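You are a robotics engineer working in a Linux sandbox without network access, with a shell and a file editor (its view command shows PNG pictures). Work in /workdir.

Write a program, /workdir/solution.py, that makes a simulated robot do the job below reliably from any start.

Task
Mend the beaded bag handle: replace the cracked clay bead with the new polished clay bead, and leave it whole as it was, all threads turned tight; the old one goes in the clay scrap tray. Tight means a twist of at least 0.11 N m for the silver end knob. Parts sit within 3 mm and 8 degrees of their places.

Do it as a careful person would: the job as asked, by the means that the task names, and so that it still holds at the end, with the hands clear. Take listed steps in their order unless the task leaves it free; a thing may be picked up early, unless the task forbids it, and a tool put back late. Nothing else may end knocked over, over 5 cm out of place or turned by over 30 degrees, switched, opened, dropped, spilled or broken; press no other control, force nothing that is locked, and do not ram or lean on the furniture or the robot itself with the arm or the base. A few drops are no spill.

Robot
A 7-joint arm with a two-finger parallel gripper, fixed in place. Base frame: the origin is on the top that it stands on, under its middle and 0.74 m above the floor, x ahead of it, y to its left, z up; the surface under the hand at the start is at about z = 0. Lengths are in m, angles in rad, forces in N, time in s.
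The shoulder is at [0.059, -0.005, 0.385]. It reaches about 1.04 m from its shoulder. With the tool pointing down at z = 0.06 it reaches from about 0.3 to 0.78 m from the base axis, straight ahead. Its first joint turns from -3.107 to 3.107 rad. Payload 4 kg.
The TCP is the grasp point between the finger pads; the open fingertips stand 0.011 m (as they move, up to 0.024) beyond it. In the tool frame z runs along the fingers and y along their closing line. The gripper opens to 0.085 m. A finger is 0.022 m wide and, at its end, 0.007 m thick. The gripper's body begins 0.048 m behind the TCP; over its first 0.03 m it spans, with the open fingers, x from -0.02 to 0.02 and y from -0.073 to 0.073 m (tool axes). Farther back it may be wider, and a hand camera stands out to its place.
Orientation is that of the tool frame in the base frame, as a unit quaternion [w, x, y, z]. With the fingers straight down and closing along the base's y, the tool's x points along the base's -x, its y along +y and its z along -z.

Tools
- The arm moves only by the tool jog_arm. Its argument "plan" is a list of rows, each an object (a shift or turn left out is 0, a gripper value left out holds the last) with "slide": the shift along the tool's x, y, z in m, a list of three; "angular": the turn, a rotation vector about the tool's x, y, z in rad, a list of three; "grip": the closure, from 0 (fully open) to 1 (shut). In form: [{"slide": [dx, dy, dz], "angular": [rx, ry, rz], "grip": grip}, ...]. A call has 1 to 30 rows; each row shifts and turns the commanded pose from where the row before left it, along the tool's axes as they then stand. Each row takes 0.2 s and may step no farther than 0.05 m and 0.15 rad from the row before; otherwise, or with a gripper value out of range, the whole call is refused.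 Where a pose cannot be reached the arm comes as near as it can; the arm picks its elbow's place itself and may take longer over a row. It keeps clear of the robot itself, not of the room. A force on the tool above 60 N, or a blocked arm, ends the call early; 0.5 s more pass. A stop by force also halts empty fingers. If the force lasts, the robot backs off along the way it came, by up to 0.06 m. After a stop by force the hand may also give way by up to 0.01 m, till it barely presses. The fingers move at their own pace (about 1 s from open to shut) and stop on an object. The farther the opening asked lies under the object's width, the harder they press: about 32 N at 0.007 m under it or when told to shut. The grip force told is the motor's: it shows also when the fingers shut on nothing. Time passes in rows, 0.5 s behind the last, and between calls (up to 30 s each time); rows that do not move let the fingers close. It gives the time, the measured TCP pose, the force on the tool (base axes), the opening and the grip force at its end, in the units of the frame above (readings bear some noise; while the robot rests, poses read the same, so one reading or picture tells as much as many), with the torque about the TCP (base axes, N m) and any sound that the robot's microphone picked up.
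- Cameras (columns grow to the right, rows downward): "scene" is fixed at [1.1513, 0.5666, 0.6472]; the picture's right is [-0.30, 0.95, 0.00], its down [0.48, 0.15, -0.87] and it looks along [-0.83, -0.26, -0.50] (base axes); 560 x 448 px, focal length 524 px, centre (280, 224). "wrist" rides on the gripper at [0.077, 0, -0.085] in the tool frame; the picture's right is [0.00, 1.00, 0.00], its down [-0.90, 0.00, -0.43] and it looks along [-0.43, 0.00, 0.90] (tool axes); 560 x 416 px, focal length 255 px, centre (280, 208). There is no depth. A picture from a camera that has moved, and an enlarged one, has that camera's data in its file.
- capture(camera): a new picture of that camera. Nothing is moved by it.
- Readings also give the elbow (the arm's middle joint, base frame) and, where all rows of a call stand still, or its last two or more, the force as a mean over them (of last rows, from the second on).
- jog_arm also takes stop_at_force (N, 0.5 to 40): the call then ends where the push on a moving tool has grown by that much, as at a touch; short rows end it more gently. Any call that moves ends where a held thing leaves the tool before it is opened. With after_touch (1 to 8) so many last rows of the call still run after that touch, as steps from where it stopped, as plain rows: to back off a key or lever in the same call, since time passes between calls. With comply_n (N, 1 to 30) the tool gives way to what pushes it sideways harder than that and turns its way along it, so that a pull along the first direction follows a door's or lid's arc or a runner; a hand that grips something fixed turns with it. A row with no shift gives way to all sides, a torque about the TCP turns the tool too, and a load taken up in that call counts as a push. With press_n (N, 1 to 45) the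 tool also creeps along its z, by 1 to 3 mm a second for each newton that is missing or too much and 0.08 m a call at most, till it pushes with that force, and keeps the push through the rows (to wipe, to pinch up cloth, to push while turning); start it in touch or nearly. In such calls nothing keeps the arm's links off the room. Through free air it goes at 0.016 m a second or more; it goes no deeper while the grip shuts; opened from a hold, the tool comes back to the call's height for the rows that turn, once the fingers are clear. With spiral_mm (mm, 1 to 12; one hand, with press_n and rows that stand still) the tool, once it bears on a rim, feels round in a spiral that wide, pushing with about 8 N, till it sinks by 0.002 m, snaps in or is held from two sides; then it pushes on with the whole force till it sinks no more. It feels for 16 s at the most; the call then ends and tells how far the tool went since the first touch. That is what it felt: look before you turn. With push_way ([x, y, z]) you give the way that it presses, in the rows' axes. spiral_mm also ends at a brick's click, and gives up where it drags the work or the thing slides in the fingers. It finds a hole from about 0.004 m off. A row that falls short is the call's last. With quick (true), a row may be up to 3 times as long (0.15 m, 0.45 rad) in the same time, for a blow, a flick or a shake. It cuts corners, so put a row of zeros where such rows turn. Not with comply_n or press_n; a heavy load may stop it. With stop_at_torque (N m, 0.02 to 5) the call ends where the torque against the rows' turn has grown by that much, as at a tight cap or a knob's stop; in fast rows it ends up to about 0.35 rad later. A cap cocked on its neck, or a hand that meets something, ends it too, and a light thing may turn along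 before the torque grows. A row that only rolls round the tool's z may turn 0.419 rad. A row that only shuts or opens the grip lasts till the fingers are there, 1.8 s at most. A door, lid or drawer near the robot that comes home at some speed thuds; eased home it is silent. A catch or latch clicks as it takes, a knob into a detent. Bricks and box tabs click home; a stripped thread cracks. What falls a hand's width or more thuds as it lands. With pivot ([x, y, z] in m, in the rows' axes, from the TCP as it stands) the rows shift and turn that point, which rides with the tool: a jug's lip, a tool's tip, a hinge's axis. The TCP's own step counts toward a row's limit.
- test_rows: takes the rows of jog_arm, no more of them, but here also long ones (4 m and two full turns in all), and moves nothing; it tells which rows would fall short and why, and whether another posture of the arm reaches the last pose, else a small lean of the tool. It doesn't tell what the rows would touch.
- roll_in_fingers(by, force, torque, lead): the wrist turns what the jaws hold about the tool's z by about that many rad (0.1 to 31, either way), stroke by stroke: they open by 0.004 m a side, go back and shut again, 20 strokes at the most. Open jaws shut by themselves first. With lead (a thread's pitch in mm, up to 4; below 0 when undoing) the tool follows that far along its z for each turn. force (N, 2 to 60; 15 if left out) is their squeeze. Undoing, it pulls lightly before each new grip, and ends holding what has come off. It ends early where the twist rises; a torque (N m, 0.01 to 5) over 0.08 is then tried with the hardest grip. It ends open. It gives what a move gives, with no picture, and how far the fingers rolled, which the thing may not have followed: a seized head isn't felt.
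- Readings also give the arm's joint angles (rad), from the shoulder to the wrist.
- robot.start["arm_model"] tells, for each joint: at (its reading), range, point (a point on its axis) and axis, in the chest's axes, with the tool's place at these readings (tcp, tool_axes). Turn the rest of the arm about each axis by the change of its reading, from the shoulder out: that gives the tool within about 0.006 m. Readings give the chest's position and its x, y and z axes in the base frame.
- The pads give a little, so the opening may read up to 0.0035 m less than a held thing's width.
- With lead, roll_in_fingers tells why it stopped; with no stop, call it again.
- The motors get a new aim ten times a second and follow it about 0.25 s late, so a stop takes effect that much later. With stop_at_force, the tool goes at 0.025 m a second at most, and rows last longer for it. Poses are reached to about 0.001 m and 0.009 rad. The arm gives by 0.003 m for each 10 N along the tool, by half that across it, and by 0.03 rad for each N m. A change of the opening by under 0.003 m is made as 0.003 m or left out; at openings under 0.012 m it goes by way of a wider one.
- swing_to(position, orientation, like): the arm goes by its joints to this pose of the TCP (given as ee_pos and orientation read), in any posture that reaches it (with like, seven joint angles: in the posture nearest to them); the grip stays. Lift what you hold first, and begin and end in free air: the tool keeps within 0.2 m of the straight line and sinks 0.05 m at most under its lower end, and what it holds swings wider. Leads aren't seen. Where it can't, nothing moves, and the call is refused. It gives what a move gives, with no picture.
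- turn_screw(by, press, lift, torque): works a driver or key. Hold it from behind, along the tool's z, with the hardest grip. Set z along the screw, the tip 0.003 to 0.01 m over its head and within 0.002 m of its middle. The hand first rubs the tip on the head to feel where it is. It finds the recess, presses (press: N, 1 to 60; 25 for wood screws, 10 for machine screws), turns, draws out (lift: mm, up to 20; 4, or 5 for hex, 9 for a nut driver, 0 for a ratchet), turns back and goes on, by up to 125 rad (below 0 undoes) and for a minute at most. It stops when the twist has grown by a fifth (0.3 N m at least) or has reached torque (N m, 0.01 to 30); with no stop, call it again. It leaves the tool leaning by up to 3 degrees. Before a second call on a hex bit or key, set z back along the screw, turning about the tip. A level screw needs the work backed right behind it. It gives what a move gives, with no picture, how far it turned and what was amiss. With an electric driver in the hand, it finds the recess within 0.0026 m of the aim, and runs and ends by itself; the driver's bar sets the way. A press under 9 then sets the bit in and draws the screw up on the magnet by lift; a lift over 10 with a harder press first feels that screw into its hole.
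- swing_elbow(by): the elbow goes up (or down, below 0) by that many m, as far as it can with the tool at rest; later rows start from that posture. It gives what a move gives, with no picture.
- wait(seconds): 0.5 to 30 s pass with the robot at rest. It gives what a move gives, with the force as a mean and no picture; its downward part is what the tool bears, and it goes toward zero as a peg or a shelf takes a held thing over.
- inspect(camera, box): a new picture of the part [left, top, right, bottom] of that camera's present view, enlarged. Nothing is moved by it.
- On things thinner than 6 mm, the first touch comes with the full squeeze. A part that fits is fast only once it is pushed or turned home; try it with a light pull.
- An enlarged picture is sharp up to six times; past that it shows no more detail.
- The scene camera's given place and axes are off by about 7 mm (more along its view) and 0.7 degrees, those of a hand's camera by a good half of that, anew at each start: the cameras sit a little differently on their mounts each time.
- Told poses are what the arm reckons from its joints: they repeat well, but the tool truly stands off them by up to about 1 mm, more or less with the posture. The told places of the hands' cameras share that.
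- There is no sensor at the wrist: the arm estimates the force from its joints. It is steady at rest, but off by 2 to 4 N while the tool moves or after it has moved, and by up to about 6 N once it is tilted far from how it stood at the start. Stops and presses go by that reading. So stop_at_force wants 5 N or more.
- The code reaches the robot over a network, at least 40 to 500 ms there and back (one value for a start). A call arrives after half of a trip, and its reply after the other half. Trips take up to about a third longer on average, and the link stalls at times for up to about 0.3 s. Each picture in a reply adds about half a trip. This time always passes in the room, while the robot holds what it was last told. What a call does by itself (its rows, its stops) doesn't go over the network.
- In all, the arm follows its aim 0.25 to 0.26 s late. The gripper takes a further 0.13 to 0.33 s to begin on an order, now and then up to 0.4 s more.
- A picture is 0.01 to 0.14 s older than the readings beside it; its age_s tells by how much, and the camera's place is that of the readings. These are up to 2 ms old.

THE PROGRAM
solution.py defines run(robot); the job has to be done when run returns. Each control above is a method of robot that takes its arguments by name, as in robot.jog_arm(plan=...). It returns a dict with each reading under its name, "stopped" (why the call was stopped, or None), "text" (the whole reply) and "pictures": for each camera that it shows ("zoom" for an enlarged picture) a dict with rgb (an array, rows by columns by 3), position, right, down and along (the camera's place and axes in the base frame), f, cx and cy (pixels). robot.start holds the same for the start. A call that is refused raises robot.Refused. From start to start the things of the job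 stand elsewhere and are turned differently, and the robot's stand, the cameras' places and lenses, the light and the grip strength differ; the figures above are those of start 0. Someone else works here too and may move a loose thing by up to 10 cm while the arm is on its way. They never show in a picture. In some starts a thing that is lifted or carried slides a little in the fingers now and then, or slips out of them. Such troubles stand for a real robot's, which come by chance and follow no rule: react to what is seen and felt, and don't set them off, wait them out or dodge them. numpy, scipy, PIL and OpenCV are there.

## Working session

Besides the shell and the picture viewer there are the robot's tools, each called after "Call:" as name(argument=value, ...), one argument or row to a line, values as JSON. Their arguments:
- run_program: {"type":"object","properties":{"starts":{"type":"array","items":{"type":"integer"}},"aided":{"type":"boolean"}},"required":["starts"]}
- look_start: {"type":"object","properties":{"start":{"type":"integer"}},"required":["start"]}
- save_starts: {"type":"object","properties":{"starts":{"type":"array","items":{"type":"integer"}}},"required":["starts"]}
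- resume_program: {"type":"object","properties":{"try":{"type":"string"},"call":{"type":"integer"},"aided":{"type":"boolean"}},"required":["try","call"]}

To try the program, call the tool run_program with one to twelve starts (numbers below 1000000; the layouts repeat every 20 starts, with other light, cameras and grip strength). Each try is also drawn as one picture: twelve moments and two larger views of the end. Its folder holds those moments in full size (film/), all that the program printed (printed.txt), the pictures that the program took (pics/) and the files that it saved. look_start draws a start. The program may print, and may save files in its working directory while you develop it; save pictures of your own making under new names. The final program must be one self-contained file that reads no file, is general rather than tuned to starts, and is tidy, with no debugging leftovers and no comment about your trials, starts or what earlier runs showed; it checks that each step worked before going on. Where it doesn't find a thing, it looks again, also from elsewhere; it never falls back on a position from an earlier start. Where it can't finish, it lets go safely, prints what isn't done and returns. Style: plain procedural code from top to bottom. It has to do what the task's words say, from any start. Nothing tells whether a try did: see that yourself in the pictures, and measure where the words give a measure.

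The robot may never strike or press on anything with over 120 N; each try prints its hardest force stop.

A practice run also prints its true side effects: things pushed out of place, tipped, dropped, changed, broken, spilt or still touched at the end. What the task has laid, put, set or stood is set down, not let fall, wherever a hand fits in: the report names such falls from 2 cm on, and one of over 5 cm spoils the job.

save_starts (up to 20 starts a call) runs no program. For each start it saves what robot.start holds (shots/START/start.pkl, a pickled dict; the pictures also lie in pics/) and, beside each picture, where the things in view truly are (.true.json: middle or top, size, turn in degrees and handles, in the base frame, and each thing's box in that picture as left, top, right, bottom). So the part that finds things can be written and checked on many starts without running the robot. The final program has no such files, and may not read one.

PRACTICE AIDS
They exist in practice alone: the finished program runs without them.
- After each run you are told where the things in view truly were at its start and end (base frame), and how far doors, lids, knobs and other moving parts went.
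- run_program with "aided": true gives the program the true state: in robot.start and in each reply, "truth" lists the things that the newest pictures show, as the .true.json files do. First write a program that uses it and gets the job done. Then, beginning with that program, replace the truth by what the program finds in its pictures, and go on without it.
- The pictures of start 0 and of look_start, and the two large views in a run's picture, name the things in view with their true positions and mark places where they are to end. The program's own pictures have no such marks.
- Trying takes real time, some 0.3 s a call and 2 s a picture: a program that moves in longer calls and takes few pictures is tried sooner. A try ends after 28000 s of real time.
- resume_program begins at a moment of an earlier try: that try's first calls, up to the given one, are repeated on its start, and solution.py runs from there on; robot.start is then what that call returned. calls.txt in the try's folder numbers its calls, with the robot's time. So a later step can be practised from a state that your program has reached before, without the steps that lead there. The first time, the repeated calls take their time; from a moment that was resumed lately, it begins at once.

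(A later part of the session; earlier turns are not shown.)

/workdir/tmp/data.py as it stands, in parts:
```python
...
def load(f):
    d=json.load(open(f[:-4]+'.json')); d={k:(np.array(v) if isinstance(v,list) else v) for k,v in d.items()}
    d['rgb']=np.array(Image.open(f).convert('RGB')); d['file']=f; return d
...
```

Call:
resume_program(
  try="runs/007_start17",
  call=224,
  aided=true,
)

```text
start 17: the program ran to its end; ended at 617 s after 26 calls; force stops 0; side effects: handle knob is still touched; picture: runs/012_start17/film.png
truly, at the start (base frame, m): amber bead middle [0.5, -0.155, 0.064], turned 0.0 degrees; turquoise bead middle [0.5, -0.155, 0.082], turned 0.0 degrees; silver spacer bead middle [0.5, -0.155, 0.097], turned 0.0 degrees; polished clay bead middle [0.374, -0.116, 0.013], turned 83.0 degrees; silver spacer bead middle [0.5, -0.155, 0.134], turned 0.0 degrees; turquoise bead middle [0.5, -0.155, 0.15], turned 0.0 degrees; amber bead middle [0.5, -0.155, 0.168], turned 0.0 degrees; silver end knob middle [0.5, -0.155, 0.187], turned 0.0 degrees; cracked clay bead middle [0.5, -0.155, 0.116], turned 0.0 degrees; handle scrap top [0.74, -0.155, 0.005], turned 0.0 degrees
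truly, at the end (base frame, m): amber bead middle [0.5, -0.155, 0.064], turned 0.0 degrees; turquoise bead middle [0.5, -0.155, 0.082], turned 0.0 degrees; silver spacer bead middle [0.5, -0.155, 0.097], turned 0.0 degrees; polished clay bead middle [0.5, -0.156, 0.116], turned 82.0 degrees; silver spacer bead middle [0.501, -0.155, 0.134], turned 2.0 degrees; turquoise bead middle [0.5, -0.155, 0.15], turned 3.0 degrees; amber bead middle [0.501, -0.155, 0.168], turned 3.0 degrees; silver end knob middle [0.5, -0.155, 0.192], turned -134.0 degrees; cracked clay bead middle [0.721, -0.156, 0.018], turned 1.0 degrees; handle scrap top [0.74, -0.155, 0.005], turned 0.0 degrees; bead board middle [0.318, -0.23, 0.011], turned 27.0 degrees; clay scrap tray middle [0.74, -0.155, 0.013], turned 0.0 degrees; leaflet middle [0.684, 0.168, 0.133], turned -15.0 degrees
{'stopped': None, 'text': 'every row is in reach', 'every row is in reach': ''}
{'stopped': None, 'text': 'would fall short: row 2 (row 2: joint 4 at its end (1 is at the shoulder); short by 0.359 m and 0.0 rad; no clear posture reaches the last pose from here)', 'would fall short': 'row 2 (row 2: joint 4 at its end (1 is at the shoulder); short by 0.359 m and 0.0 rad; no clear posture reaches the last pose from here)'}
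{'stopped': None, 'text': "would fall short: row 2, 3 (row 2: the arm would meet the robot's body; short by 0.025 m and 0.0 rad; no clear posture reaches the last pose from here)", 'would fall short': "row 2, 3 (row 2: the arm would meet the robot's body; short by 0.025 m and 0.0 rad; no clear posture reaches the last pose from here)"}
{'stopped': None, 'text': 'every row is in reach', 'every row is in reach': ''}
0.001 foot [-1.000e-04  0.000e+00  1.815e-01]
0.002 foot [0.0006 0.0003 0.1849]
spiral | t: 578.7 ; p: [0.5018, -0.1527, 0.2029] ; force: [0.2, -0.8, 7.7] ; mean force: [-0.97, -2.68, 6.79] ; moment: [-0.03, 0.13, -0.04] ; w: 0.0238 ; gf: 21.9 ; the tool went since the first touch: [0.0008, 0.0019, -0.0075]
   foot [0.0018 0.0023 0.1774]
0.0035 foot [ 0.0034 -0.0004  0.1851]
spiral | t: 588.5 ; p: [0.5013, -0.1534, 0.2051] ; force: [-1.0, -0.5, -0.5] ; mean force: [-1.2, -1.25, 5.89] ; moment: [0.03, -0.11, -0.14] ; w: 0.0238 ; gf: 20.9 ; the tool went since the first touch: [-0.0023, 0.002, -0.0054] ; stopped in row 3: it sank and bears again, or is held from two sides; the commanded pose is now the measured one
   foot [0.0013 0.0016 0.1796]
spiral when in | t: 605.8 ; p: [0.5019, -0.153, 0.2014] ; force: [-1.0, -1.7, 7.7] ; mean force: [-1.35, -0.79, 7.33] ; moment: [0.36, 0.15, -0.15] ; w: 0.0238 ; gf: 21.1 ; the tool went since the first touch: [0.0004, 0.0003, -0.0039]
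pull0 | t: 608.4 ; p: [0.5016, -0.153, 0.2012] ; force: [4.8, 0.2, -1.8] ; moment: [0.43, -0.05, -0.35] ; w: 0.0238 ; gf: 20.7
turn | t: 614.2 ; p: [0.4995, -0.1567, 0.2008] ; force: [-4.1, -5.4, 3.8] ; moment: [0.03, 0.04, -0.26] ; w: 0.0238 ; gf: 20.7
pull1 | t: 616.3 ; p: [0.4994, -0.1567, 0.2008] ; force: [0.5, 0.0, -0.6] ; moment: [0.14, 0.09, -0.28] ; w: 0.0238 ; gf: 20.5 ; stopped in row 7: the force on the tool changed by as much as was asked; the commanded pose now lies on the row's line, as far along as the tool got
   T silver end knob [0.5, -0.155, 0.192] -134.0 0
```

```bash
cd /workdir; R=$(ls -d runs/* | tail -1); head -c 2200 $R/printed.txt
```

```text
{'stopped': None, 'text': 'every row is in reach', 'every row is in reach': ''}
{'stopped': None, 'text': 'would fall short: row 2 (row 2: joint 4 at its end (1 is at the shoulder); short by 0.359 m and 0.0 rad; no clear posture reaches the last pose from here)', 'would fall short': 'row 2 (row 2: joint 4 at its end (1 is at the shoulder); short by 0.359 m and 0.0 rad; no clear posture reaches the last pose from here)'}
{'stopped': None, 'text': "would fall short: row 2, 3 (row 2: the arm would meet the robot's body; short by 0.025 m and 0.0 rad; no clear posture reaches the last pose from here)", 'would fall short': "row 2, 3 (row 2: the arm would meet the robot's body; short by 0.025 m and 0.0 rad; no clear posture reaches the last pose from here)"}
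{'stopped': None, 'text': 'every row is in reach', 'every row is in reach': ''}
0.001 foot [-1.000e-04  0.000e+00  1.815e-01]
0.002 foot [0.0006 0.0003 0.1849]
spiral | t: 578.7 ; p: [0.5018, -0.1527, 0.2029] ; force: [0.2, -0.8, 7.7] ; mean force: [-0.97, -2.68, 6.79] ; moment: [-0.03, 0.13, -0.04] ; w: 0.0238 ; gf: 21.9 ; the tool went since the first touch: [0.0008, 0.0019, -0.0075]
   foot [0.0018 0.0023 0.1774]
0.0035 foot [ 0.0034 -0.0004  0.1851]
spiral | t: 588.5 ; p: [0.5013, -0.1534, 0.2051] ; force: [-1.0, -0.5, -0.5] ; mean force: [-1.2, -1.25, 5.89] ; moment: [0.03, -0.11, -0.14] ; w: 0.0238 ; gf: 20.9 ; the tool went since the first touch: [-0.0023, 0.002, -0.0054] ; stopped in row 3: it sank and bears again, or is held from two sides; the commanded pose is now the measured one
   foot [0.0013 0.0016 0.1796]
spiral when in | t: 605.8 ; p: [0.5019, -0.153, 0.2014] ; force: [-1.0, -1.7, 7.7] ; mean force: [-1.35, -0.79, 7.33] ; moment: [0.36, 0.15, -0.15] ; w: 0.0238 ; gf: 21.1 ; the tool went since the first touch: [0.0004, 0.0003, -0.0039]
pull0 | t: 608.4 ; p: [0.5016, -0.153, 0.2012] ; force: [4.8, 0.2, -1.8] ; moment: [0.43, -0.05, -0.35] ; w: 0.0238 ; gf: 20.7
turn | t: 614.2 ; p: [0.4995, -0.1567, 0.2008] ; force: [-4.1, -5.4, 3.8] ; moment: [0.03, 0.04, -0.26] ; w: 0.0238 ; gf: 20.7
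pull1 | t: 616.3 ; p: [0.4994, -0.1567, 0.2008] ; force: [0.5, 0.0, -0.6] ; moment: [0.14, 0.09, -0.28] ; w: 0.023
```

```bash
cd /workdir && ls -la . tmp && cat tmp/vis.py
```

```text
.:
total 52
drwxr-xr-x  7 agent agent 4096 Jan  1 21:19 .
drwxr-xr-x 22 root  root  4096 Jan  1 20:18 ..
-rw-r--r--  1 agent agent 5289 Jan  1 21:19 collect.py
-rw-r--r--  1 agent agent 1639 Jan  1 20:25 lib0.py
-rw-r--r--  1 agent agent 2575 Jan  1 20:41 lib1.py
drwxr-xr-x  2 agent agent 4096 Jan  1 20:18 pics
drwxr-xr-x 29 agent agent 4096 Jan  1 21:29 runs
drwxr-xr-x 22 agent agent 4096 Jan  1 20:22 shots
-rw-r--r--  1 agent agent 3761 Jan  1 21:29 solution.py
drwxr-xr-x  3 agent agent 4096 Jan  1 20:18 start0
drwxr-xr-x  2 agent agent 4096 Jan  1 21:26 tmp

tmp:
total 16676
drwxr-xr-x 2 agent agent    4096 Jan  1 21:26 .
drwxr-xr-x 7 agent agent    4096 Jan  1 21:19 ..
-rw-r--r-- 1 agent agent 2576814 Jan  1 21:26 a.png
-rw-r--r-- 1 agent agent    1576 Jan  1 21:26 col.py
-rw-r--r-- 1 agent agent     936 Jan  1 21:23 data.py
-rw-r--r-- 1 agent agent    1258 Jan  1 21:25 ev.py
-rw-r--r-- 1 agent agent    1067 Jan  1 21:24 fitprof.py
-rw-r--r-- 1 agent agent    1995 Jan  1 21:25 fitprof2.py
-rw-r--r-- 1 agent agent 2116110 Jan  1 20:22 m_scene_0.png
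-rw-r--r-- 1 agent agent 2091392 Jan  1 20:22 m_scene_1.png
-rw-r--r-- 1 agent agent 2000701 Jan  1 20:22 m_scene_2.png
-rw-r--r-- 1 agent agent 2130296 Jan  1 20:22 m_scene_3.png
-rw-r--r-- 1 agent agent 1563655 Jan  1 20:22 m_wrist_0.png
-rw-r--r-- 1 agent agent 1541744 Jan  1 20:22 m_wrist_1.png
-rw-r--r-- 1 agent agent 1446583 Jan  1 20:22 m_wrist_2.png
-rw-r--r-- 1 agent agent 1542957 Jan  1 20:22 m_wrist_3.png
-rw-r--r-- 1 agent agent     938 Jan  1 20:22 mont.py
-rw-r--r-- 1 agent agent     366 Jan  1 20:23 sheet.py
-rw-r--r-- 1 agent agent    5381 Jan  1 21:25 vis.py
import numpy as np, cv2
from scipy import ndimage, optimize
from scipy.spatial.transform import Rotation
UP=np.array([0,0,1.])
def barrel(radius,length,bulge=0.16,corner=0.12):
    t=np.linspace(-1,1,15); t=np.sin(t*np.pi/2)
    h=length/2
    r=radius*(1-bulge*t**2-corner*t**16)
    return np.c_[r,h*t]
def project(view,X):
    d=(np.asarray(X)-view['position'])@view['axes'].T
    return view['centre']+view['f']*d[...,:2]/d[...,2:]
def make_view(pic,fix=np.zeros(6)):
    axes=np.array([pic['right'],pic['down'],pic['along']],float)
    v=dict(rgb=pic['rgb'],f=pic['f'],centre=np.array([pic['cx'],pic['cy']])-.5,told=(np.array(pic['position'],float),axes))
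    return corrected(v,fix)
def corrected(v,fix):
    p,axes=v['told']
    return dict(v,position=p+fix[:3]@axes,axes=Rotation.from_rotvec(fix[3:]).as_matrix()@axes)
def edges(rgb,sig=1.3,k=2.5):
    img=cv2.GaussianBlur(np.sqrt(rgb.astype(np.float32)+8),(0,0),sig)
    gx,gy=cv2.Sobel(img,cv2.CV_32F,1,0),cv2.Sobel(img,cv2.CV_32F,0,1)
    xx,yy,xy=(gx*gx).sum(2),(gy*gy).sum(2),(gx*gy).sum(2)
    e=xx+yy
    w=e/(cv2.dilate(e,np.ones((5,5)))+1e-9)/(e+k*k*np.median(e)+1e-9)
    return cv2.GaussianBlur(np.dstack([(xx-yy)*w,2*xy*w]),(0,0),.8)
def frame(axis):
    a=np.cross(axis,UP if abs(axis[2])<.9 else [1,0,0]); a/=np.linalg.norm(a)
    return np.array([a,np.cross(axis,a),axis])
T=np.linspace(0,2*np.pi,48,endpoint=False); CIRC=np.c_[np.cos(T),np.sin(T),0*T]
def resample(poly,n):
    poly=np.vstack([poly,poly[:1]]); s=np.r_[0,np.cumsum(np.linalg.norm(np.diff(poly,axis=0),axis=1))]
    q=np.linspace(0,s[-1],n,endpoint=False); p=np.c_[np.interp(q,s,poly[:,0]),np.interp(q,s,poly[:,1])]
    d=np.roll(p,-1,0)-np.roll(p,1,0); a=2*np.arctan2(d[:,0],-d[:,1])
    return np.c_[p,np.cos(a),np.sin(a)]
def outline(view,shape,centre,axis=UP):
    F=frame(axis); prof,rings=shape
    X=centre+(prof[:,None,:1]*CIRC+prof[:,None,1:]*UP).reshape(-1,3)@F
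    hull=cv2.convexHull(project(view,X).astype(np.float32))[:,0]
    out=[resample(hull,90)]
    to=view['position']-centre; to=to/np.linalg.norm(to)
    for r,z in rings:
        if np.sign(z)*(to@axis)>.35: out.append(resample(project(view,centre+(r*CIRC+z*UP)@F),30))
    return np.vstack(out)
def evidence(view,pts):
    e=cv2.remap(view['edges'],pts[None,:,0].astype(np.float32),pts[None,:,1].astype(np.float32),cv2.INTER_LINEAR)[0]
    return (e*pts[:,2:]).sum(1)
def draw(view,pts,im=None,col=(0,255,0)):
    im=view['rgb'].copy() if im is None else im
    for p in pts: cv2.circle(im,(int(p[0]*16),int(p[1]*16)),14,col,-1,cv2.LINE_AA,4)
    return im
def edges(rgb):
    img=cv2.GaussianBlur(np.sqrt(rgb.astype(np.float32)+8),(0,0),1.2)
    gx,gy=cv2.Sobel(img,cv2.CV_32F,1,0),cv2.Sobel(img,cv2.CV_32F,0,1)
    xx,yy,xy=(gx*gx).sum(2),(gy*gy).sum(2),(gx*gy).sum(2)
    m=np.sqrt(xx+yy)
    ridge=np.maximum(m-cv2.GaussianBlur(m,(0,0),2.0),0)
    w=ridge/(ridge+0.08+0.6*np.median(m))/(xx+yy+1e-9)
    return cv2.GaussianBlur(np.dstack([(xx-yy)*w,2*xy*w]),(0,0),.9)
def shift_map(view,pts,reach):
    h,w=view['edges'].shape[:2]; n=2*reach+1
    e=np.pad(view['edges'],((n,n),(n,n),(0,0))); total=np.zeros((n,n),np.float32)
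    for u,v,a,b in pts:
        i,j=int(round(v)),int(round(u))
        if -reach<=i<h+reach and -reach<=j<w+reach:
            total+=e[i+reach+1:i+reach+1+n,j+reach+1:j+reach+1+n]@np.float32([a,b])
    return total/len(pts)
def best_shift(view,pts,reach):
    m=shift_map(view,pts,reach); i,j=np.unravel_index(m.argmax(),m.shape)
    return m[i,j],np.array([j,i])-reach
def visible(view,parts):
    out=[]; hulls=[]
    for shape,c in parts:
        p=outline(view,shape,c); keep=np.ones(len(p),bool)
        for h in hulls: keep&=np.array([cv2.pointPolygonTest(h,(float(u),float(v)),True)<-1.5 for u,v in p[:,:2]])
        hulls.append(p[:90,:2].astype(np.float32)); out.append(p[keep])
    return out
def barrel(radius,length,p=2.6,q=4.0):
    t=np.linspace(-np.pi/2,np.pi/2,21)
    return np.c_[radius*np.abs(np.cos(t))**(2/p),length/2*np.sign(t)*np.abs(np.sin(t))**(2/q)]
def level(a): return np.array([np.cos(a),np.sin(a),0])
def fit(views,shape,centre,axis=UP):
    return np.mean([evidence(v,outline(v,shape,centre,axis)).mean() for v in views])
def place(views,shape,guess,axis,reach=.012):
    g=np.arange(-reach,reach+1e-9,.0003); gz=np.arange(-.006,.0061,.001)
    X=guess+np.stack(np.meshgrid(g,g,gz,indexing='ij'),-1).reshape(-1,3); tot=0
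    for v in views:
        d=project(v,X)-project(v,guess); r=int(np.abs(d).max())+1
        m=shift_map(v,outline(v,shape,guess,axis),r); d=np.rint(d).astype(int)+r
        tot=tot+m[d[:,1],d[:,0]]
    return tot.max()/len(views),X[tot.argmax()]
def polish(views,shape,c,a):
    ax=lambda x:UP if a is None else level(a+x[3]*.1)
    r=optimize.minimize(lambda x:-fit(views,shape,c+x[:3]*.001,ax(x)),np.zeros(4),method='Nelder-Mead',options=dict(initial_simplex=np.vstack([np.zeros(4),np.diag([.3,.3,1,.7])]),xatol=.05,fatol=1e-3))
    return -r.fun,c+r.x[:3]*.001,ax(r.x)
def locate(views,shape,guess):
    H=[]
    for z in (.014,.026):
        for a in [None]+list(np.arange(12)*np.pi/12):
            H.append(place(views,shape,np.r_[guess[:2],z],UP if a is None else level(a),.008)+(a,))
    up=max((h for h in H if h[2] is None),key=lambda h:h[0]); ly=max((h for h in H if h[2] is not None),key=lambda h:h[0])
    return polish(views,shape,*up[1:]),polish(views,shape,*ly[1:])
```

```bash
cd /workdir && cat lib1.py && cat collect.py && cat tmp/data.py && cat tmp/fitprof2.py && cat tmp/ev.py && cat tmp/col.py
```

```text
import numpy as np
from scipy.spatial.transform import Rotation as Rot
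S={}
def rot(r):
    w,x,y,z=r['orientation']; return Rot.from_quat([x,y,z,w]).as_matrix()
def down(yaw,tilt=0):
    return (Rot.from_euler('z',yaw)*Rot.from_euler('y',np.pi+tilt)).as_matrix()
def yaw_of(R): return np.arctan2(-R[0,1],R[1,1])
def proj(p,X):
    d=np.asarray(X)-np.asarray(p['position']); z=d@np.asarray(p['along'])
    return np.stack([p['cx']+p['f']*(d@np.asarray(p['right']))/z,p['cy']+p['f']*(d@np.asarray(p['down']))/z],-1)
def pos(): return np.array(S['r']['ee_pos'])
def G(w): return float(np.clip(1-w/0.085,0,1))
def jog(rows,**kw):
    S['r']=S['robot'].jog_arm(plan=rows,**kw); return S['r']
def go(P,R=None,w=None,step=0.04,**kw):
    P=np.array(P,float);p0=pos();R0=rot(S['r'])
    if R is None:R=R0
    rv=Rot.from_matrix(R0.T@R).as_rotvec()
    n=int(max(1,np.ceil(np.linalg.norm(P-p0)/step),np.ceil(np.linalg.norm(rv)/0.14)))
    rows=[];Rc=R0
    for i in range(n):
        row={'slide':(Rc.T@(P-p0)/n).tolist(),'angular':(rv/n).tolist()}
        if w is not None:row['grip']=G(w)
        rows.append(row);Rc=Rc@Rot.from_rotvec(rv/n).as_matrix()
    for i in range(0,n,30): r=jog(rows[i:i+30],**kw)
    return r
def err(P,R): return np.round((pos()-P)*1000,1),np.round(Rot.from_matrix(R.T@rot(S['r'])).as_rotvec()*1000)
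def fine(P,R,n=3,v=False):
    for i in range(n):
        if v: print('  err',*err(P,R))
        if np.linalg.norm(pos()-P)<.0003 and Rot.from_matrix(R.T@rot(S['r'])).magnitude()<.005: break
        go(P,R)
    if v: print('  fin',*err(P,R))
def grip(w): return jog([{'grip':G(w)}])
def zoom(cam,X,h):
    if cam=='scene':
        if 'sc' not in S: S['sc']=S['robot'].capture(camera='scene')['pictures']['scene']
        pic=S['sc']; H,W=448,560
    else:
        R=rot(S['r']); pic=dict(position=pos()+R@[.077,0,-.085],right=R[:,1],down=R@[-.903,0,-.43],along=R@[-.43,0,.903],f=255.1,cx=280,cy=208); H,W=416,560
    u,v=proj(pic,X); hv=h*H/W
    u=np.clip(u,h,W-h); v=np.clip(v,hv,H-hv)
    return S['robot'].inspect(camera=cam,box=[int(u-h),int(v-hv),int(u+h),int(v+hv)])
def brief(tag,r=None):
    r=r or S['r']
    print(tag,'|',' ; '.join(l for l in r['text'].split('\n') if not l.startswith(('chest','elbow','joint a','joints a','truth','orient'))).replace('grip_width','w').replace('grasp_force','gf').replace('ee_pos','p'))
def tr(r,names,zmin=-1):
    for t in r.get('truth',[]):
        if any(n in t['name'] for n in names) and 'centre' in t and not (.05<t['centre'][2]<.1): print('   T',t['name'],t.get('centre'),t.get('yaw'),t.get('tilt'))
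import numpy as np
from scipy.spatial.transform import Rotation as Rot
S={}
def rot(r):
    w,x,y,z=r['orientation']; return Rot.from_quat([x,y,z,w]).as_matrix()
def down(yaw,tilt=0):
    return (Rot.from_euler('z',yaw)*Rot.from_euler('y',np.pi+tilt)).as_matrix()
def yaw_of(R): return np.arctan2(-R[0,1],R[1,1])
def proj(p,X):
    d=np.asarray(X)-np.asarray(p['position']); z=d@np.asarray(p['along'])
    return np.stack([p['cx']+p['f']*(d@np.asarray(p['right']))/z,p['cy']+p['f']*(d@np.asarray(p['down']))/z],-1)
def pos(): return np.array(S['r']['ee_pos'])
def G(w): return float(np.clip(1-w/0.085,0,1))
def jog(rows,**kw):
    S['r']=S['robot'].jog_arm(plan=rows,**kw); return S['r']
def go(P,R=None,w=None,step=0.04,**kw):
    P=np.array(P,float);p0=pos();R0=rot(S['r'])
    if R is None:R=R0
    rv=Rot.from_matrix(R0.T@R).as_rotvec()
    n=int(max(1,np.ceil(np.linalg.norm(P-p0)/step),np.ceil(np.linalg.norm(rv)/0.14)))
    rows=[];Rc=R0
    for i in range(n):
        row={'slide':(Rc.T@(P-p0)/n).tolist(),'angular':(rv/n).tolist()}
        if w is not None:row['grip']=G(w)
        rows.append(row);Rc=Rc@Rot.from_rotvec(rv/n).as_matrix()
    for i in range(0,n,30): r=jog(rows[i:i+30],**kw)
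    return r
def err(P,R): return np.round((pos()-P)*1000,1),np.round(Rot.from_matrix(R.T@rot(S['r'])).as_rotvec()*1000)
def fine(P,R,n=3,v=False):
    for i in range(n):
        if v: print('  err',*err(P,R))
        if np.linalg.norm(pos()-P)<.0003 and Rot.from_matrix(R.T@rot(S['r'])).magnitude()<.005: break
        go(P,R)
    if v: print('  fin',*err(P,R))
def grip(w): return jog([{'grip':G(w)}])
def zoom(cam,X,h):
    if cam=='scene':
        if 'sc' not in S: S['sc']=S['robot'].capture(camera='scene')['pictures']['scene']
        pic=S['sc']; H,W=448,560
    else:
        R=rot(S['r']); pic=dict(position=pos()+R@[.077,0,-.085],right=R[:,1],down=R@[-.903,0,-.43],along=R@[-.43,0,.903],f=255.1,cx=280,cy=208); H,W=416,560
    u,v=proj(pic,X); hv=h*H/W
    u=np.clip(u,h,W-h); v=np.clip(v,hv,H-hv)
    return S['robot'].inspect(camera=cam,box=[int(u-h),int(v-hv),int(u+h),int(v+hv)])
def brief(tag,r=None):
    r=r or S['r']
    print(tag,'|',' ; '.join(l for l in r['text'].split('\n') if not l.startswith(('chest','elbow','joint a','joints a','truth','orient'))).replace('grip_width','w').replace('grasp_force','gf').replace('ee_pos','p'))
def tr(r,names,zmin=-1):
    for t in r.get('truth',[]):
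        if any(n in t['name'] for n in names) and 'centre' in t and not (.05<t['centre'][2]<.1): print('   T',t['name'],t.get('centre'),t.get('yaw'),t.get('tilt'))
def azim(P): return np.arctan2(P[1],P[0]-.06)
def fly(P,rel,w=None,step=.045,**kw):
    P=np.array(P,float); p0=pos(); R0=rot(S['r']); j7=S['r']['joint angles'][6]
    y0=yaw_of(R0); ref=azim(p0)+np.pi+j7; y0=ref+(y0-ref+np.pi)%(2*np.pi)-np.pi
    y1=azim(P)+np.pi+rel
    n=int(max(1,np.ceil(np.linalg.norm(P-p0)/step),np.ceil(abs(y1-y0)/.13)))
    rows=[];Rc=R0
    for i in range(1,n+1):
        Rn=down(y0+(y1-y0)*i/n)
        row={'slide':(Rc.T@(P-p0)/n).tolist(),'angular':Rot.from_matrix(Rc.T@Rn).as_rotvec().tolist()}
        if w is not None:row['grip']=G(w)
        rows.append(row);Rc=Rn
    for i in range(0,n,30): r=jog(rows[i:i+30],**kw)
    if r['stopped'] and 'force on' not in r['stopped']: print('STOP',r['t'],r['ee_pos'],r['stopped'][:50])
    return r

def run(robot):
    S['robot']=robot; S['r']=robot.start; Z=np.array([0,0,1.])
    def find(r,n):
        for t in r['truth']:
            if n in t['name']: return t
    A=np.array(find(robot.start,'knob')['centre'])*[1,1,0]
    s=np.sign(S['r']['joint angles'][6])
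    P=None
    def seen(r,tag):
        nonlocal P
        t=find(r,'polished')
        if t:
            if P is not None and np.linalg.norm(P-t['centre'])>.004: print('MOVED',tag,r.get('t'),P,t['centre'],t['tilt'])
            P=np.array(t['centre'])
        return t
    seen(robot.start,'start')
    for rel in (1.57*s,-1.57*s):
        fly(A+Z*.42,rel); seen(robot.capture(camera='wrist'),'survey')
    for rel,side in ((-1.9,.05),(-.6,0),(.6,-.05),(1.9,0)):
        rel*=s; R=down(azim(A)+np.pi+rel)
        fly(A+Z*.24+R@[-.015,side,0],rel); zoom('wrist',A+Z*.14,75)
    for rel in (.8*s,-.8*s):
        fly(P*[1,1,0]+Z*.24,rel); seen(zoom('wrist',P,46),'look')
    for cyc in range(3):
        if np.linalg.norm((P-A)[:2])<.07: return
        rel=(np.arctan2(*(A-P)[1::-1])-azim(P))%(2*np.pi)-np.pi
        if abs(rel)>2.6: rel=np.sign(rel)*2.6
        fly(P*[1,1,0]+Z*.24,rel,w=.05); fly(P+Z*.08,rel); P0=P.copy()
        seen(zoom('wrist',P,60),'near')
        if np.linalg.norm(P0-P)>.004: fly(P0*[1,1,0]+Z*.24,rel); continue
        fly(P+Z*.016,rel,step=.01); grip(.024); log=[]
        for k,Q in enumerate([P*[1,1,0]+Z*.25,A+Z*.25,P*[1,1,0]+Z*.25]):
            r=fly(Q,rel); t=find(zoom('wrist',pos()-Z*.02,60),'polished')
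            log.append(t and (np.round(rot(r).T@(t['centre']-pos())*1000).astype(int).tolist(),t['tilt']))
            if r['grip_width']<.028: robot.wait(seconds=3); seen(robot.capture(camera='scene'),'drop'); break
        else:
            fly(P+Z*.04,rel); fly(P+Z*.012,rel,step=.003,stop_at_force=6); grip(.05); fly(P+Z*.1,rel); fly(P*[1,1,0]+Z*.24,rel)
        if any(l is None or abs(l[0][2]-16)>1 for l in log): print(cyc,log)
import json,glob,numpy as np,cv2,re
from PIL import Image
def load(f):
    d=json.load(open(f[:-4]+'.json')); d={k:(np.array(v) if isinstance(v,list) else v) for k,v in d.items()}
    d['rgb']=np.array(Image.open(f).convert('RGB')); d['file']=f; return d
def truth(s):
    T={}
    for cam in ['scene','wrist']:
        for t in json.load(open(f'/workdir/shots/{s%20}/pics/000_{cam}.true.json'))['things']: T[t['name']]=t
    return T
def runs(pat='01[01]'):
    for r in sorted(glob.glob(f'/workdir/runs/{pat}_start*')):
        yield int(r.split('start')[-1]),sorted(glob.glob(r+'/pics/*.png'))
def sheet(ims,cols,w=400,h=300,out='/workdir/tmp/a.png'):
    rows=(len(ims)+cols-1)//cols; M=Image.new('RGB',(w*cols,h*rows))
    for j,im in enumerate(ims):
        im=Image.fromarray(im); s=min(w/im.width,h/im.height); im=im.resize((int(im.width*s),int(im.height*s)),Image.LANCZOS); M.paste(im,((j%cols)*w,(j//cols)*h))
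    M.save(out)
from fitprof import *
q0=np.array([12.4,12.5,.1,.1,10.3,17.5,5,.13,.12,12,13.2,16,11.5])
def calib(V,A,sh):
    x=np.zeros(8)
    def cams(x): return [corrected(v,x[2:]) for v in V]
    obs=[]
    for i,v in enumerate(V):
        c=A+UP*sh[0][1]
        sc,d,dz=max((best_shift(v,outline(v,sh[0][0],c+UP*dz),100)+(dz,) for dz in (-.006,0,.006)),key=lambda b:b[0])
        obs.append((i,sh[0][1],project(v,c+UP*dz)+d))
    for reach in (14,5,3,0):
        def res(x):
            C=cams(x); return np.r_[np.concatenate([project(C[i],A+[x[0],x[1],z])-uv for i,z,uv in obs]),x[2:5]/.006,x[5:]/.008]
        x=optimize.least_squares(res,x,loss='soft_l1',x_scale=.001).x
        if not reach: break
        obs=[]
        for i,v in enumerate(cams(x)):
            P=visible(v,[(s,A+[x[0],x[1],z]) for s,z in sh])
            for k in (0,1,2,4,6):
                sc,d=best_shift(v,P[k],reach); obs.append((i,sh[k][1],project(v,A+[x[0],x[1],sh[k][1]])+d))
    return x,np.abs(res(x)[:-6]).mean()
if __name__=='__main__':
  D=[]
  for s,fs in runs():
    if s not in (10,11,4): continue
    A=np.array(truth(s)['silver end knob']['centre'])*[1,1,0]
    V=[make_view(load(f)) for f in fs[4:8]]
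    for v in V: v['edges']=edges(v['rgb'])
    D.append((V,A))
  q=q0.copy()
  for it in range(3):
    X=[calib(V,A,shapes(q)) for V,A in D]
    for x,e in X: print(np.round(x*1000,1),e)
    C=[(corrected(v,x[2:]),A+[x[0],x[1],0]) for (V,A),(x,e) in zip(D,X) for v in V]
    def sc(q,ks):
        sh=shapes(q); return sum(evidence(v,outline(v,sh[k][0],A+UP*sh[k][1])).mean() for v,A in C for k in ks)/len(C)
    for j,st,ks in [(0,.1,[0]),(4,.1,[0]),(5,.2,[0]),(6,.1,[0]),(1,.3,[0]),(2,.02,[0]),(3,.03,[0]),(9,.1,[1]),(10,.1,[2,6]),(11,.1,[4]),(12,.1,[3,5]),(7,.015,[1,2,4]),(8,.03,[1,2,4])]:
        g=[sc(q+np.eye(13)[j]*st*k,ks) for k in range(-6,7)]; q[j]+=st*(np.argmax(g)-6)
    print(np.round(q,3))
  sheet([draw(v,np.vstack(visible(v,[(s,A+UP*z) for s,z in shapes(q)]))) for v,A in C[:4]],4,500,372)
from fitprof2 import *
def shapes(p=2.6,q=4):
    kb=barrel(12.5,12.4,p,q)+[0,6.2]
    knob=(np.vstack([kb,[[10.2,17.7],[5,23]]])*1e-3-[0,.0115],[(.005,.0115),(.0102,.0062)])
    b=lambda r,l:(barrel(r,l,p,q)*1e-3,[(.004,l/2e3),(.004,-l/2e3)])
    return [(knob,.1875),(b(12,16),.168),(b(13.3,20),.15),(b(11.4,11),.1345),(b(15.8,26),.116),(b(11.4,11),.0975),(b(13.3,20),.082),(b(12,16),.064)]
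if __name__=='__main__':
  D=[]
  for s,fs in runs():
    T=truth(s); A=np.array(T['silver end knob']['centre'])*[1,1,0]
    V=[make_view(load(f)) for f in fs[4:10]]
    for v in V: v['edges']=edges(v['rgb'])
    sh=shapes(); x,e=calib(V[:4],A,[((s_[0],s_[1] if i==0 else []),z) for i,(s_,z) in enumerate(sh)])
    W=[corrected(v,x[2:]) for v in V[4:]]; P=np.array(T['polished clay bead']['centre'])
    t=time.time(); up,ly=locate(W,sh[4][0],P); b=max(up,ly,key=lambda h:h[0])
    print(s,np.round(x*1000,1),round(e,2),'| up %.2f ly %.2f'%(up[0],ly[0]),np.round((b[1]-P)*1000,1),np.round(b[2],2),'%.1fs'%(time.time()-t))
    D.append((W,b))
  for p in (2,2.5,3,4,5,6):
    print(p,[ (q,round(np.mean([polish(W,shapes(p,q)[4][0],b[1],None if b[2][2] else np.arctan2(b[2][1],b[2][0]))[0]*(1 if b[2][2] else 6) for W,b in D[::2]+D[8:9]]),3)) for q in (2.5,3,4,5,6)])
from data import *
from vis import *
def ortho(v,c,half=.42,cell=.002,z=0):
    g=np.arange(-half,half+1e-9,cell); X=np.stack(np.meshgrid(c[0]+g,c[1]+g,[z],indexing='ij'),-1)[:,:,0]
    uv=project(v,X).astype(np.float32); return cv2.remap(v['rgb'],uv[...,0],uv[...,1],cv2.INTER_LINEAR)
def lab(rgb):
    l=np.log(rgb.astype(np.float32)+6); return np.stack([l.mean(-1),l[...,0]-l[...,1],l[...,2]-l[...,1]],-1)
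if __name__=='__main__':
  St={}; ims=[]
  for s,fs in runs():
    T=truth(s); A=np.array(T['silver end knob']['centre'])*[1,1,0]
    for k in (0,2,3):
        v=make_view(load(fs[k])); o=ortho(v,A); L=lab(o); c=L[130:290,130:290][o[130:290,130:290].sum(2)>0]; w=np.median(c,0)
        St.setdefault('woodabs',[]).append(w)
        if s in (0,10,14,16,19): ims.append(o)
        I=lab(cv2.GaussianBlur(v['rgb'],(0,0),1))-w
        if k:
            for n,P in [('tray',T['handle scrap']['top']),('black',T['polished clay bead']['centre'])]:
                u=project(v,np.array(P)).round().astype(int)
                if 4<u[0]<555 and 4<u[1]<235: St.setdefault(n,[]).append(np.median(I[u[1]-4:u[1]+5,u[0]-4:u[0]+5].reshape(-1,3),0))
        d=L[130:290,130:290].reshape(-1,3)-w; d=d[(np.abs(d[:,1])<.12)&(np.abs(d[:,2])<.2)&(d[:,0]>-1.2)]
        St.setdefault('wood lo',[]).append(np.percentile(d,1,axis=0)); St.setdefault('wood hi',[]).append(np.percentile(d,99,axis=0))
  for n,a in St.items(): a=np.array(a); print(n,len(a),np.round(a.min(0),2),np.round(np.median(a,0),2),np.round(a.max(0),2))
  sheet([ims[i*3+j] for j in range(3) for i in range(5)],5,400,400)
```

View /workdir/start0/pics/000_scene.png

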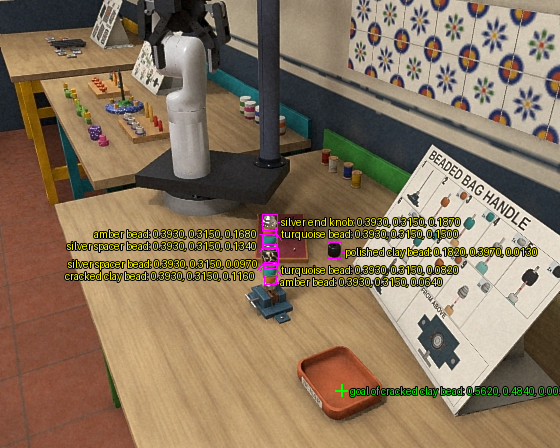

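View /workdir/tmp/m_scene_0.png

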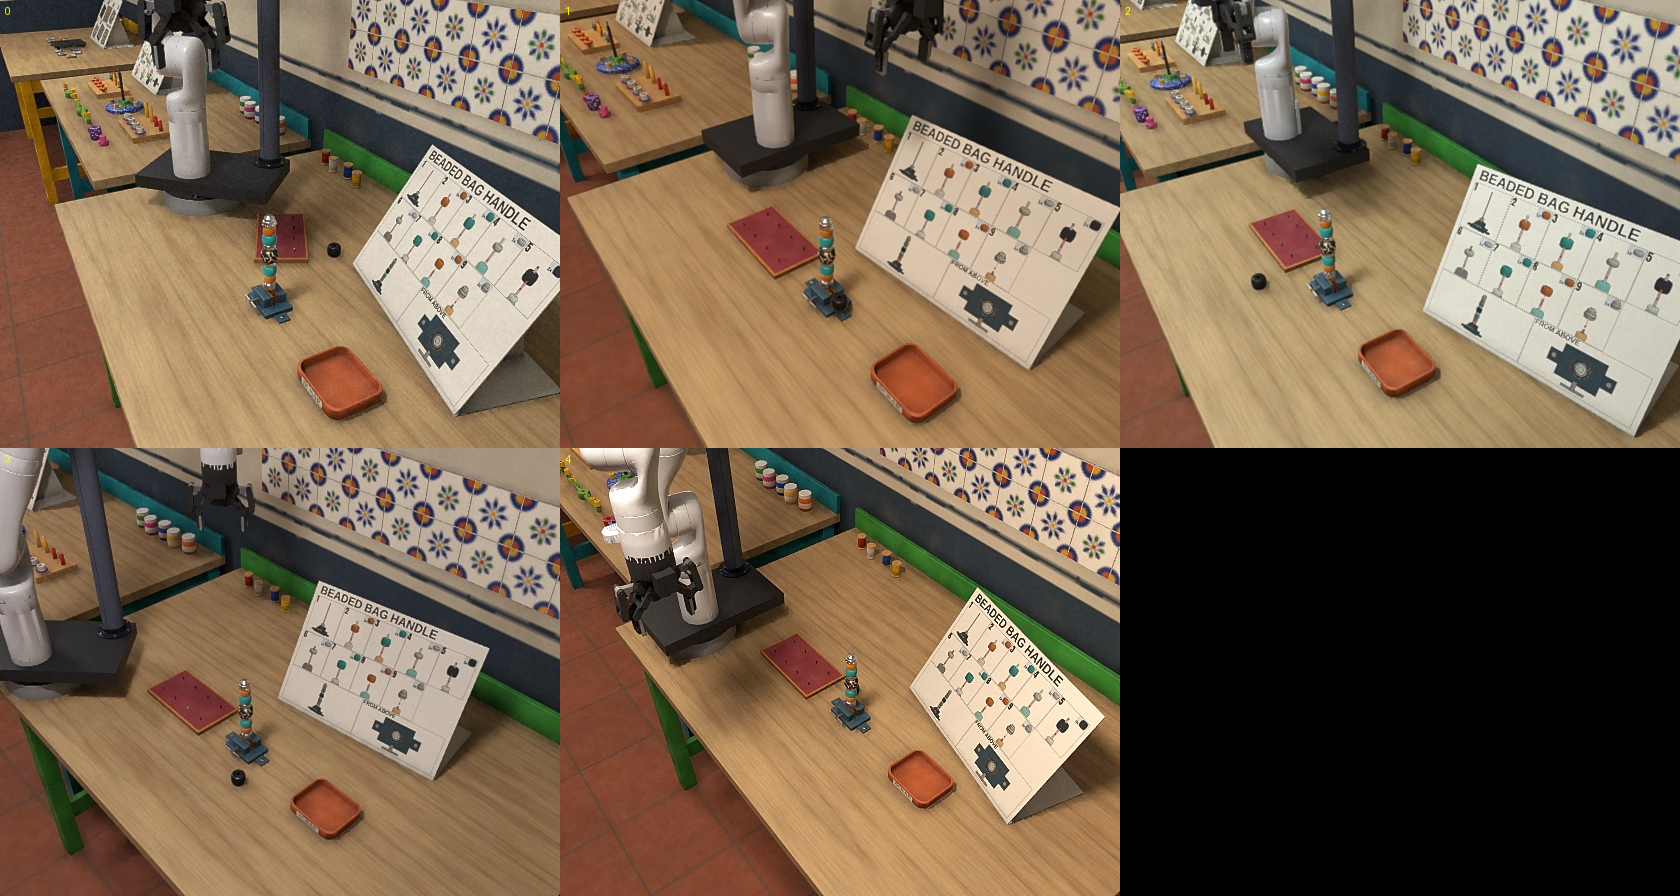

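```bash
cd /workdir && cat shots/0/pics/000_scene.true.json | python3 -c "
import json,sys
d=json.load(sys.stdin)
for k,v in d.items():
    if k=='things':
        for t in v: print(t)
    else: print(k,v)
"; nproc; free -g; ls runs; python3 -c "
import pickle
d=pickle.load(open('shots/0/start.pkl','rb')); print(d.keys()); print(d['arm_model']); print(d['text'])"
```

```text
time_s 0.0
{'name': 'amber bead', 'centre': [0.393, 0.315, 0.064], 'size': [0.024, 0.023, 0.016], 'yaw': 45.0, 'tilt': 0, 'foot_top_z': [0.056, 0.072], 'box': [264, 275, 276, 284]}
{'name': 'turquoise bead', 'centre': [0.393, 0.315, 0.082], 'size': [0.027, 0.025, 0.02], 'yaw': 45.0, 'tilt': 0, 'foot_top_z': [0.072, 0.092], 'box': [263, 265, 277, 277]}
{'name': 'silver spacer bead', 'centre': [0.393, 0.315, 0.097], 'size': [0.023, 0.022, 0.011], 'yaw': 45.0, 'tilt': 0, 'foot_top_z': [0.092, 0.103], 'box': [264, 262, 276, 268]}
{'name': 'polished clay bead', 'centre': [0.182, 0.397, 0.013], 'size': [0.032, 0.03, 0.026], 'yaw': -14.0, 'tilt': 180, 'foot_top_z': [0.0, 0.026], 'box': [327, 242, 341, 258]}
{'name': 'silver spacer bead', 'centre': [0.393, 0.315, 0.134], 'size': [0.023, 0.022, 0.011], 'yaw': 45.0, 'tilt': 0, 'foot_top_z': [0.129, 0.14], 'box': [263, 244, 276, 251]}
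{'name': 'turquoise bead', 'centre': [0.393, 0.315, 0.15], 'size': [0.027, 0.025, 0.02], 'yaw': 45.0, 'tilt': 0, 'foot_top_z': [0.14, 0.16], 'box': [262, 234, 277, 247]}
{'name': 'amber bead', 'centre': [0.393, 0.315, 0.168], 'size': [0.024, 0.023, 0.016], 'yaw': 45.0, 'tilt': 0, 'foot_top_z': [0.16, 0.176], 'box': [263, 227, 276, 237]}
{'name': 'silver end knob', 'centre': [0.393, 0.315, 0.187], 'size': [0.025, 0.024, 0.023], 'yaw': 45.0, 'tilt': 0, 'foot_top_z': [0.176, 0.199], 'box': [262, 214, 277, 230]}
{'name': 'cracked clay bead', 'centre': [0.393, 0.315, 0.116], 'size': [0.032, 0.03, 0.026], 'yaw': 45.0, 'tilt': 0, 'foot_top_z': [0.103, 0.129], 'box': [261, 248, 278, 264]}
{'name': 'handle scrap', 'top': [0.562, 0.484, 0.005], 'size': [0.11, 0.09], 'yaw': 45.0}
2
               total        used        free      shared  buff/cache   available
Mem:               3           0           3           0           0           3
Swap:              0           0           0
002_start1
003_start1
004_start17
005_start17
006_start17
007_start17
008_start17
009_start17
010_start0
010_start2
010_start3
010_start5
010_start8
010_start9
011_start1
011_start10
011_start11
011_start12
011_start14
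011_start16
011_start19
011_start28
011_start29
011_start4
011_start6
011_start7
012_start17
dict_keys(['stopped', 'text', 't', 'ee_pos', 'orientation', 'force', 'moment', 'grip_width', 'grasp_force', 'joint angles', 'elbow', 'chest position', 'chest axes', 'pictures', 'arm_model'])
{'at': [-0.09756, 0.2159, -0.73583, 1.52123, 0.14521, 1.46084, 2.49861], 'range': [[-3.05433, 3.05433], [-2.19911, 2.19911], [-3.05433, 3.05433], [0.03491, 2.53073], [-3.05433, 3.05433], [-2.04204, 2.04204], [-3.05433, 3.05433]], 'point': [[0.06, 0.0, -0.1283], [0.0595, -0.0053, 0.0], [0.1037, -0.0161, 0.2055], [0.1449, -0.0154, 0.4119], [0.307, 0.1139, 0.3899], [0.3912, 0.1771, 0.3782], [0.391, 0.1772, 0.2108]], 'axis': [[0.0, 0.0, 1.0], [0.0975, 0.9952, 0.0], [-0.2132, 0.0209, -0.9768], [-0.5802, 0.8017, 0.1438], [-0.7957, -0.5956, 0.1102], [-0.5993, 0.8006, -0.0001], [0.0004, 0.0004, 1.0]], 'slides': [False, False, False, False, False, False, False], 'tcp': [0.391, 0.1771, 0.0687], 'tool_axes': [[-1.0, 0.0004, 0.0004], [0.0004, 1.0, -0.0004], [-0.0004, -0.0004, -1.0]]}
t: 0.0
ee_pos: [0.391, 0.1772, 0.4535]
orientation: [0.0, 0.0, 1.0, 0.0]
force: [0.0, 0.0, 0.0]
moment: [0.0, 0.0, 0.0]
grip_width: 0.0851
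grasp_force: 0.0
joint angles: [-0.098, 0.216, -0.737, 1.522, 0.145, 1.461, 2.499]
elbow: [0.1452, -0.015, 0.797]
chest position: [-0.0, -0.0001, 0.3851]
chest axes: [[1.0, -0.0002, 0.0], [0.0002, 1.0, 0.0], [0.0, 0.0, 1.0]]
```

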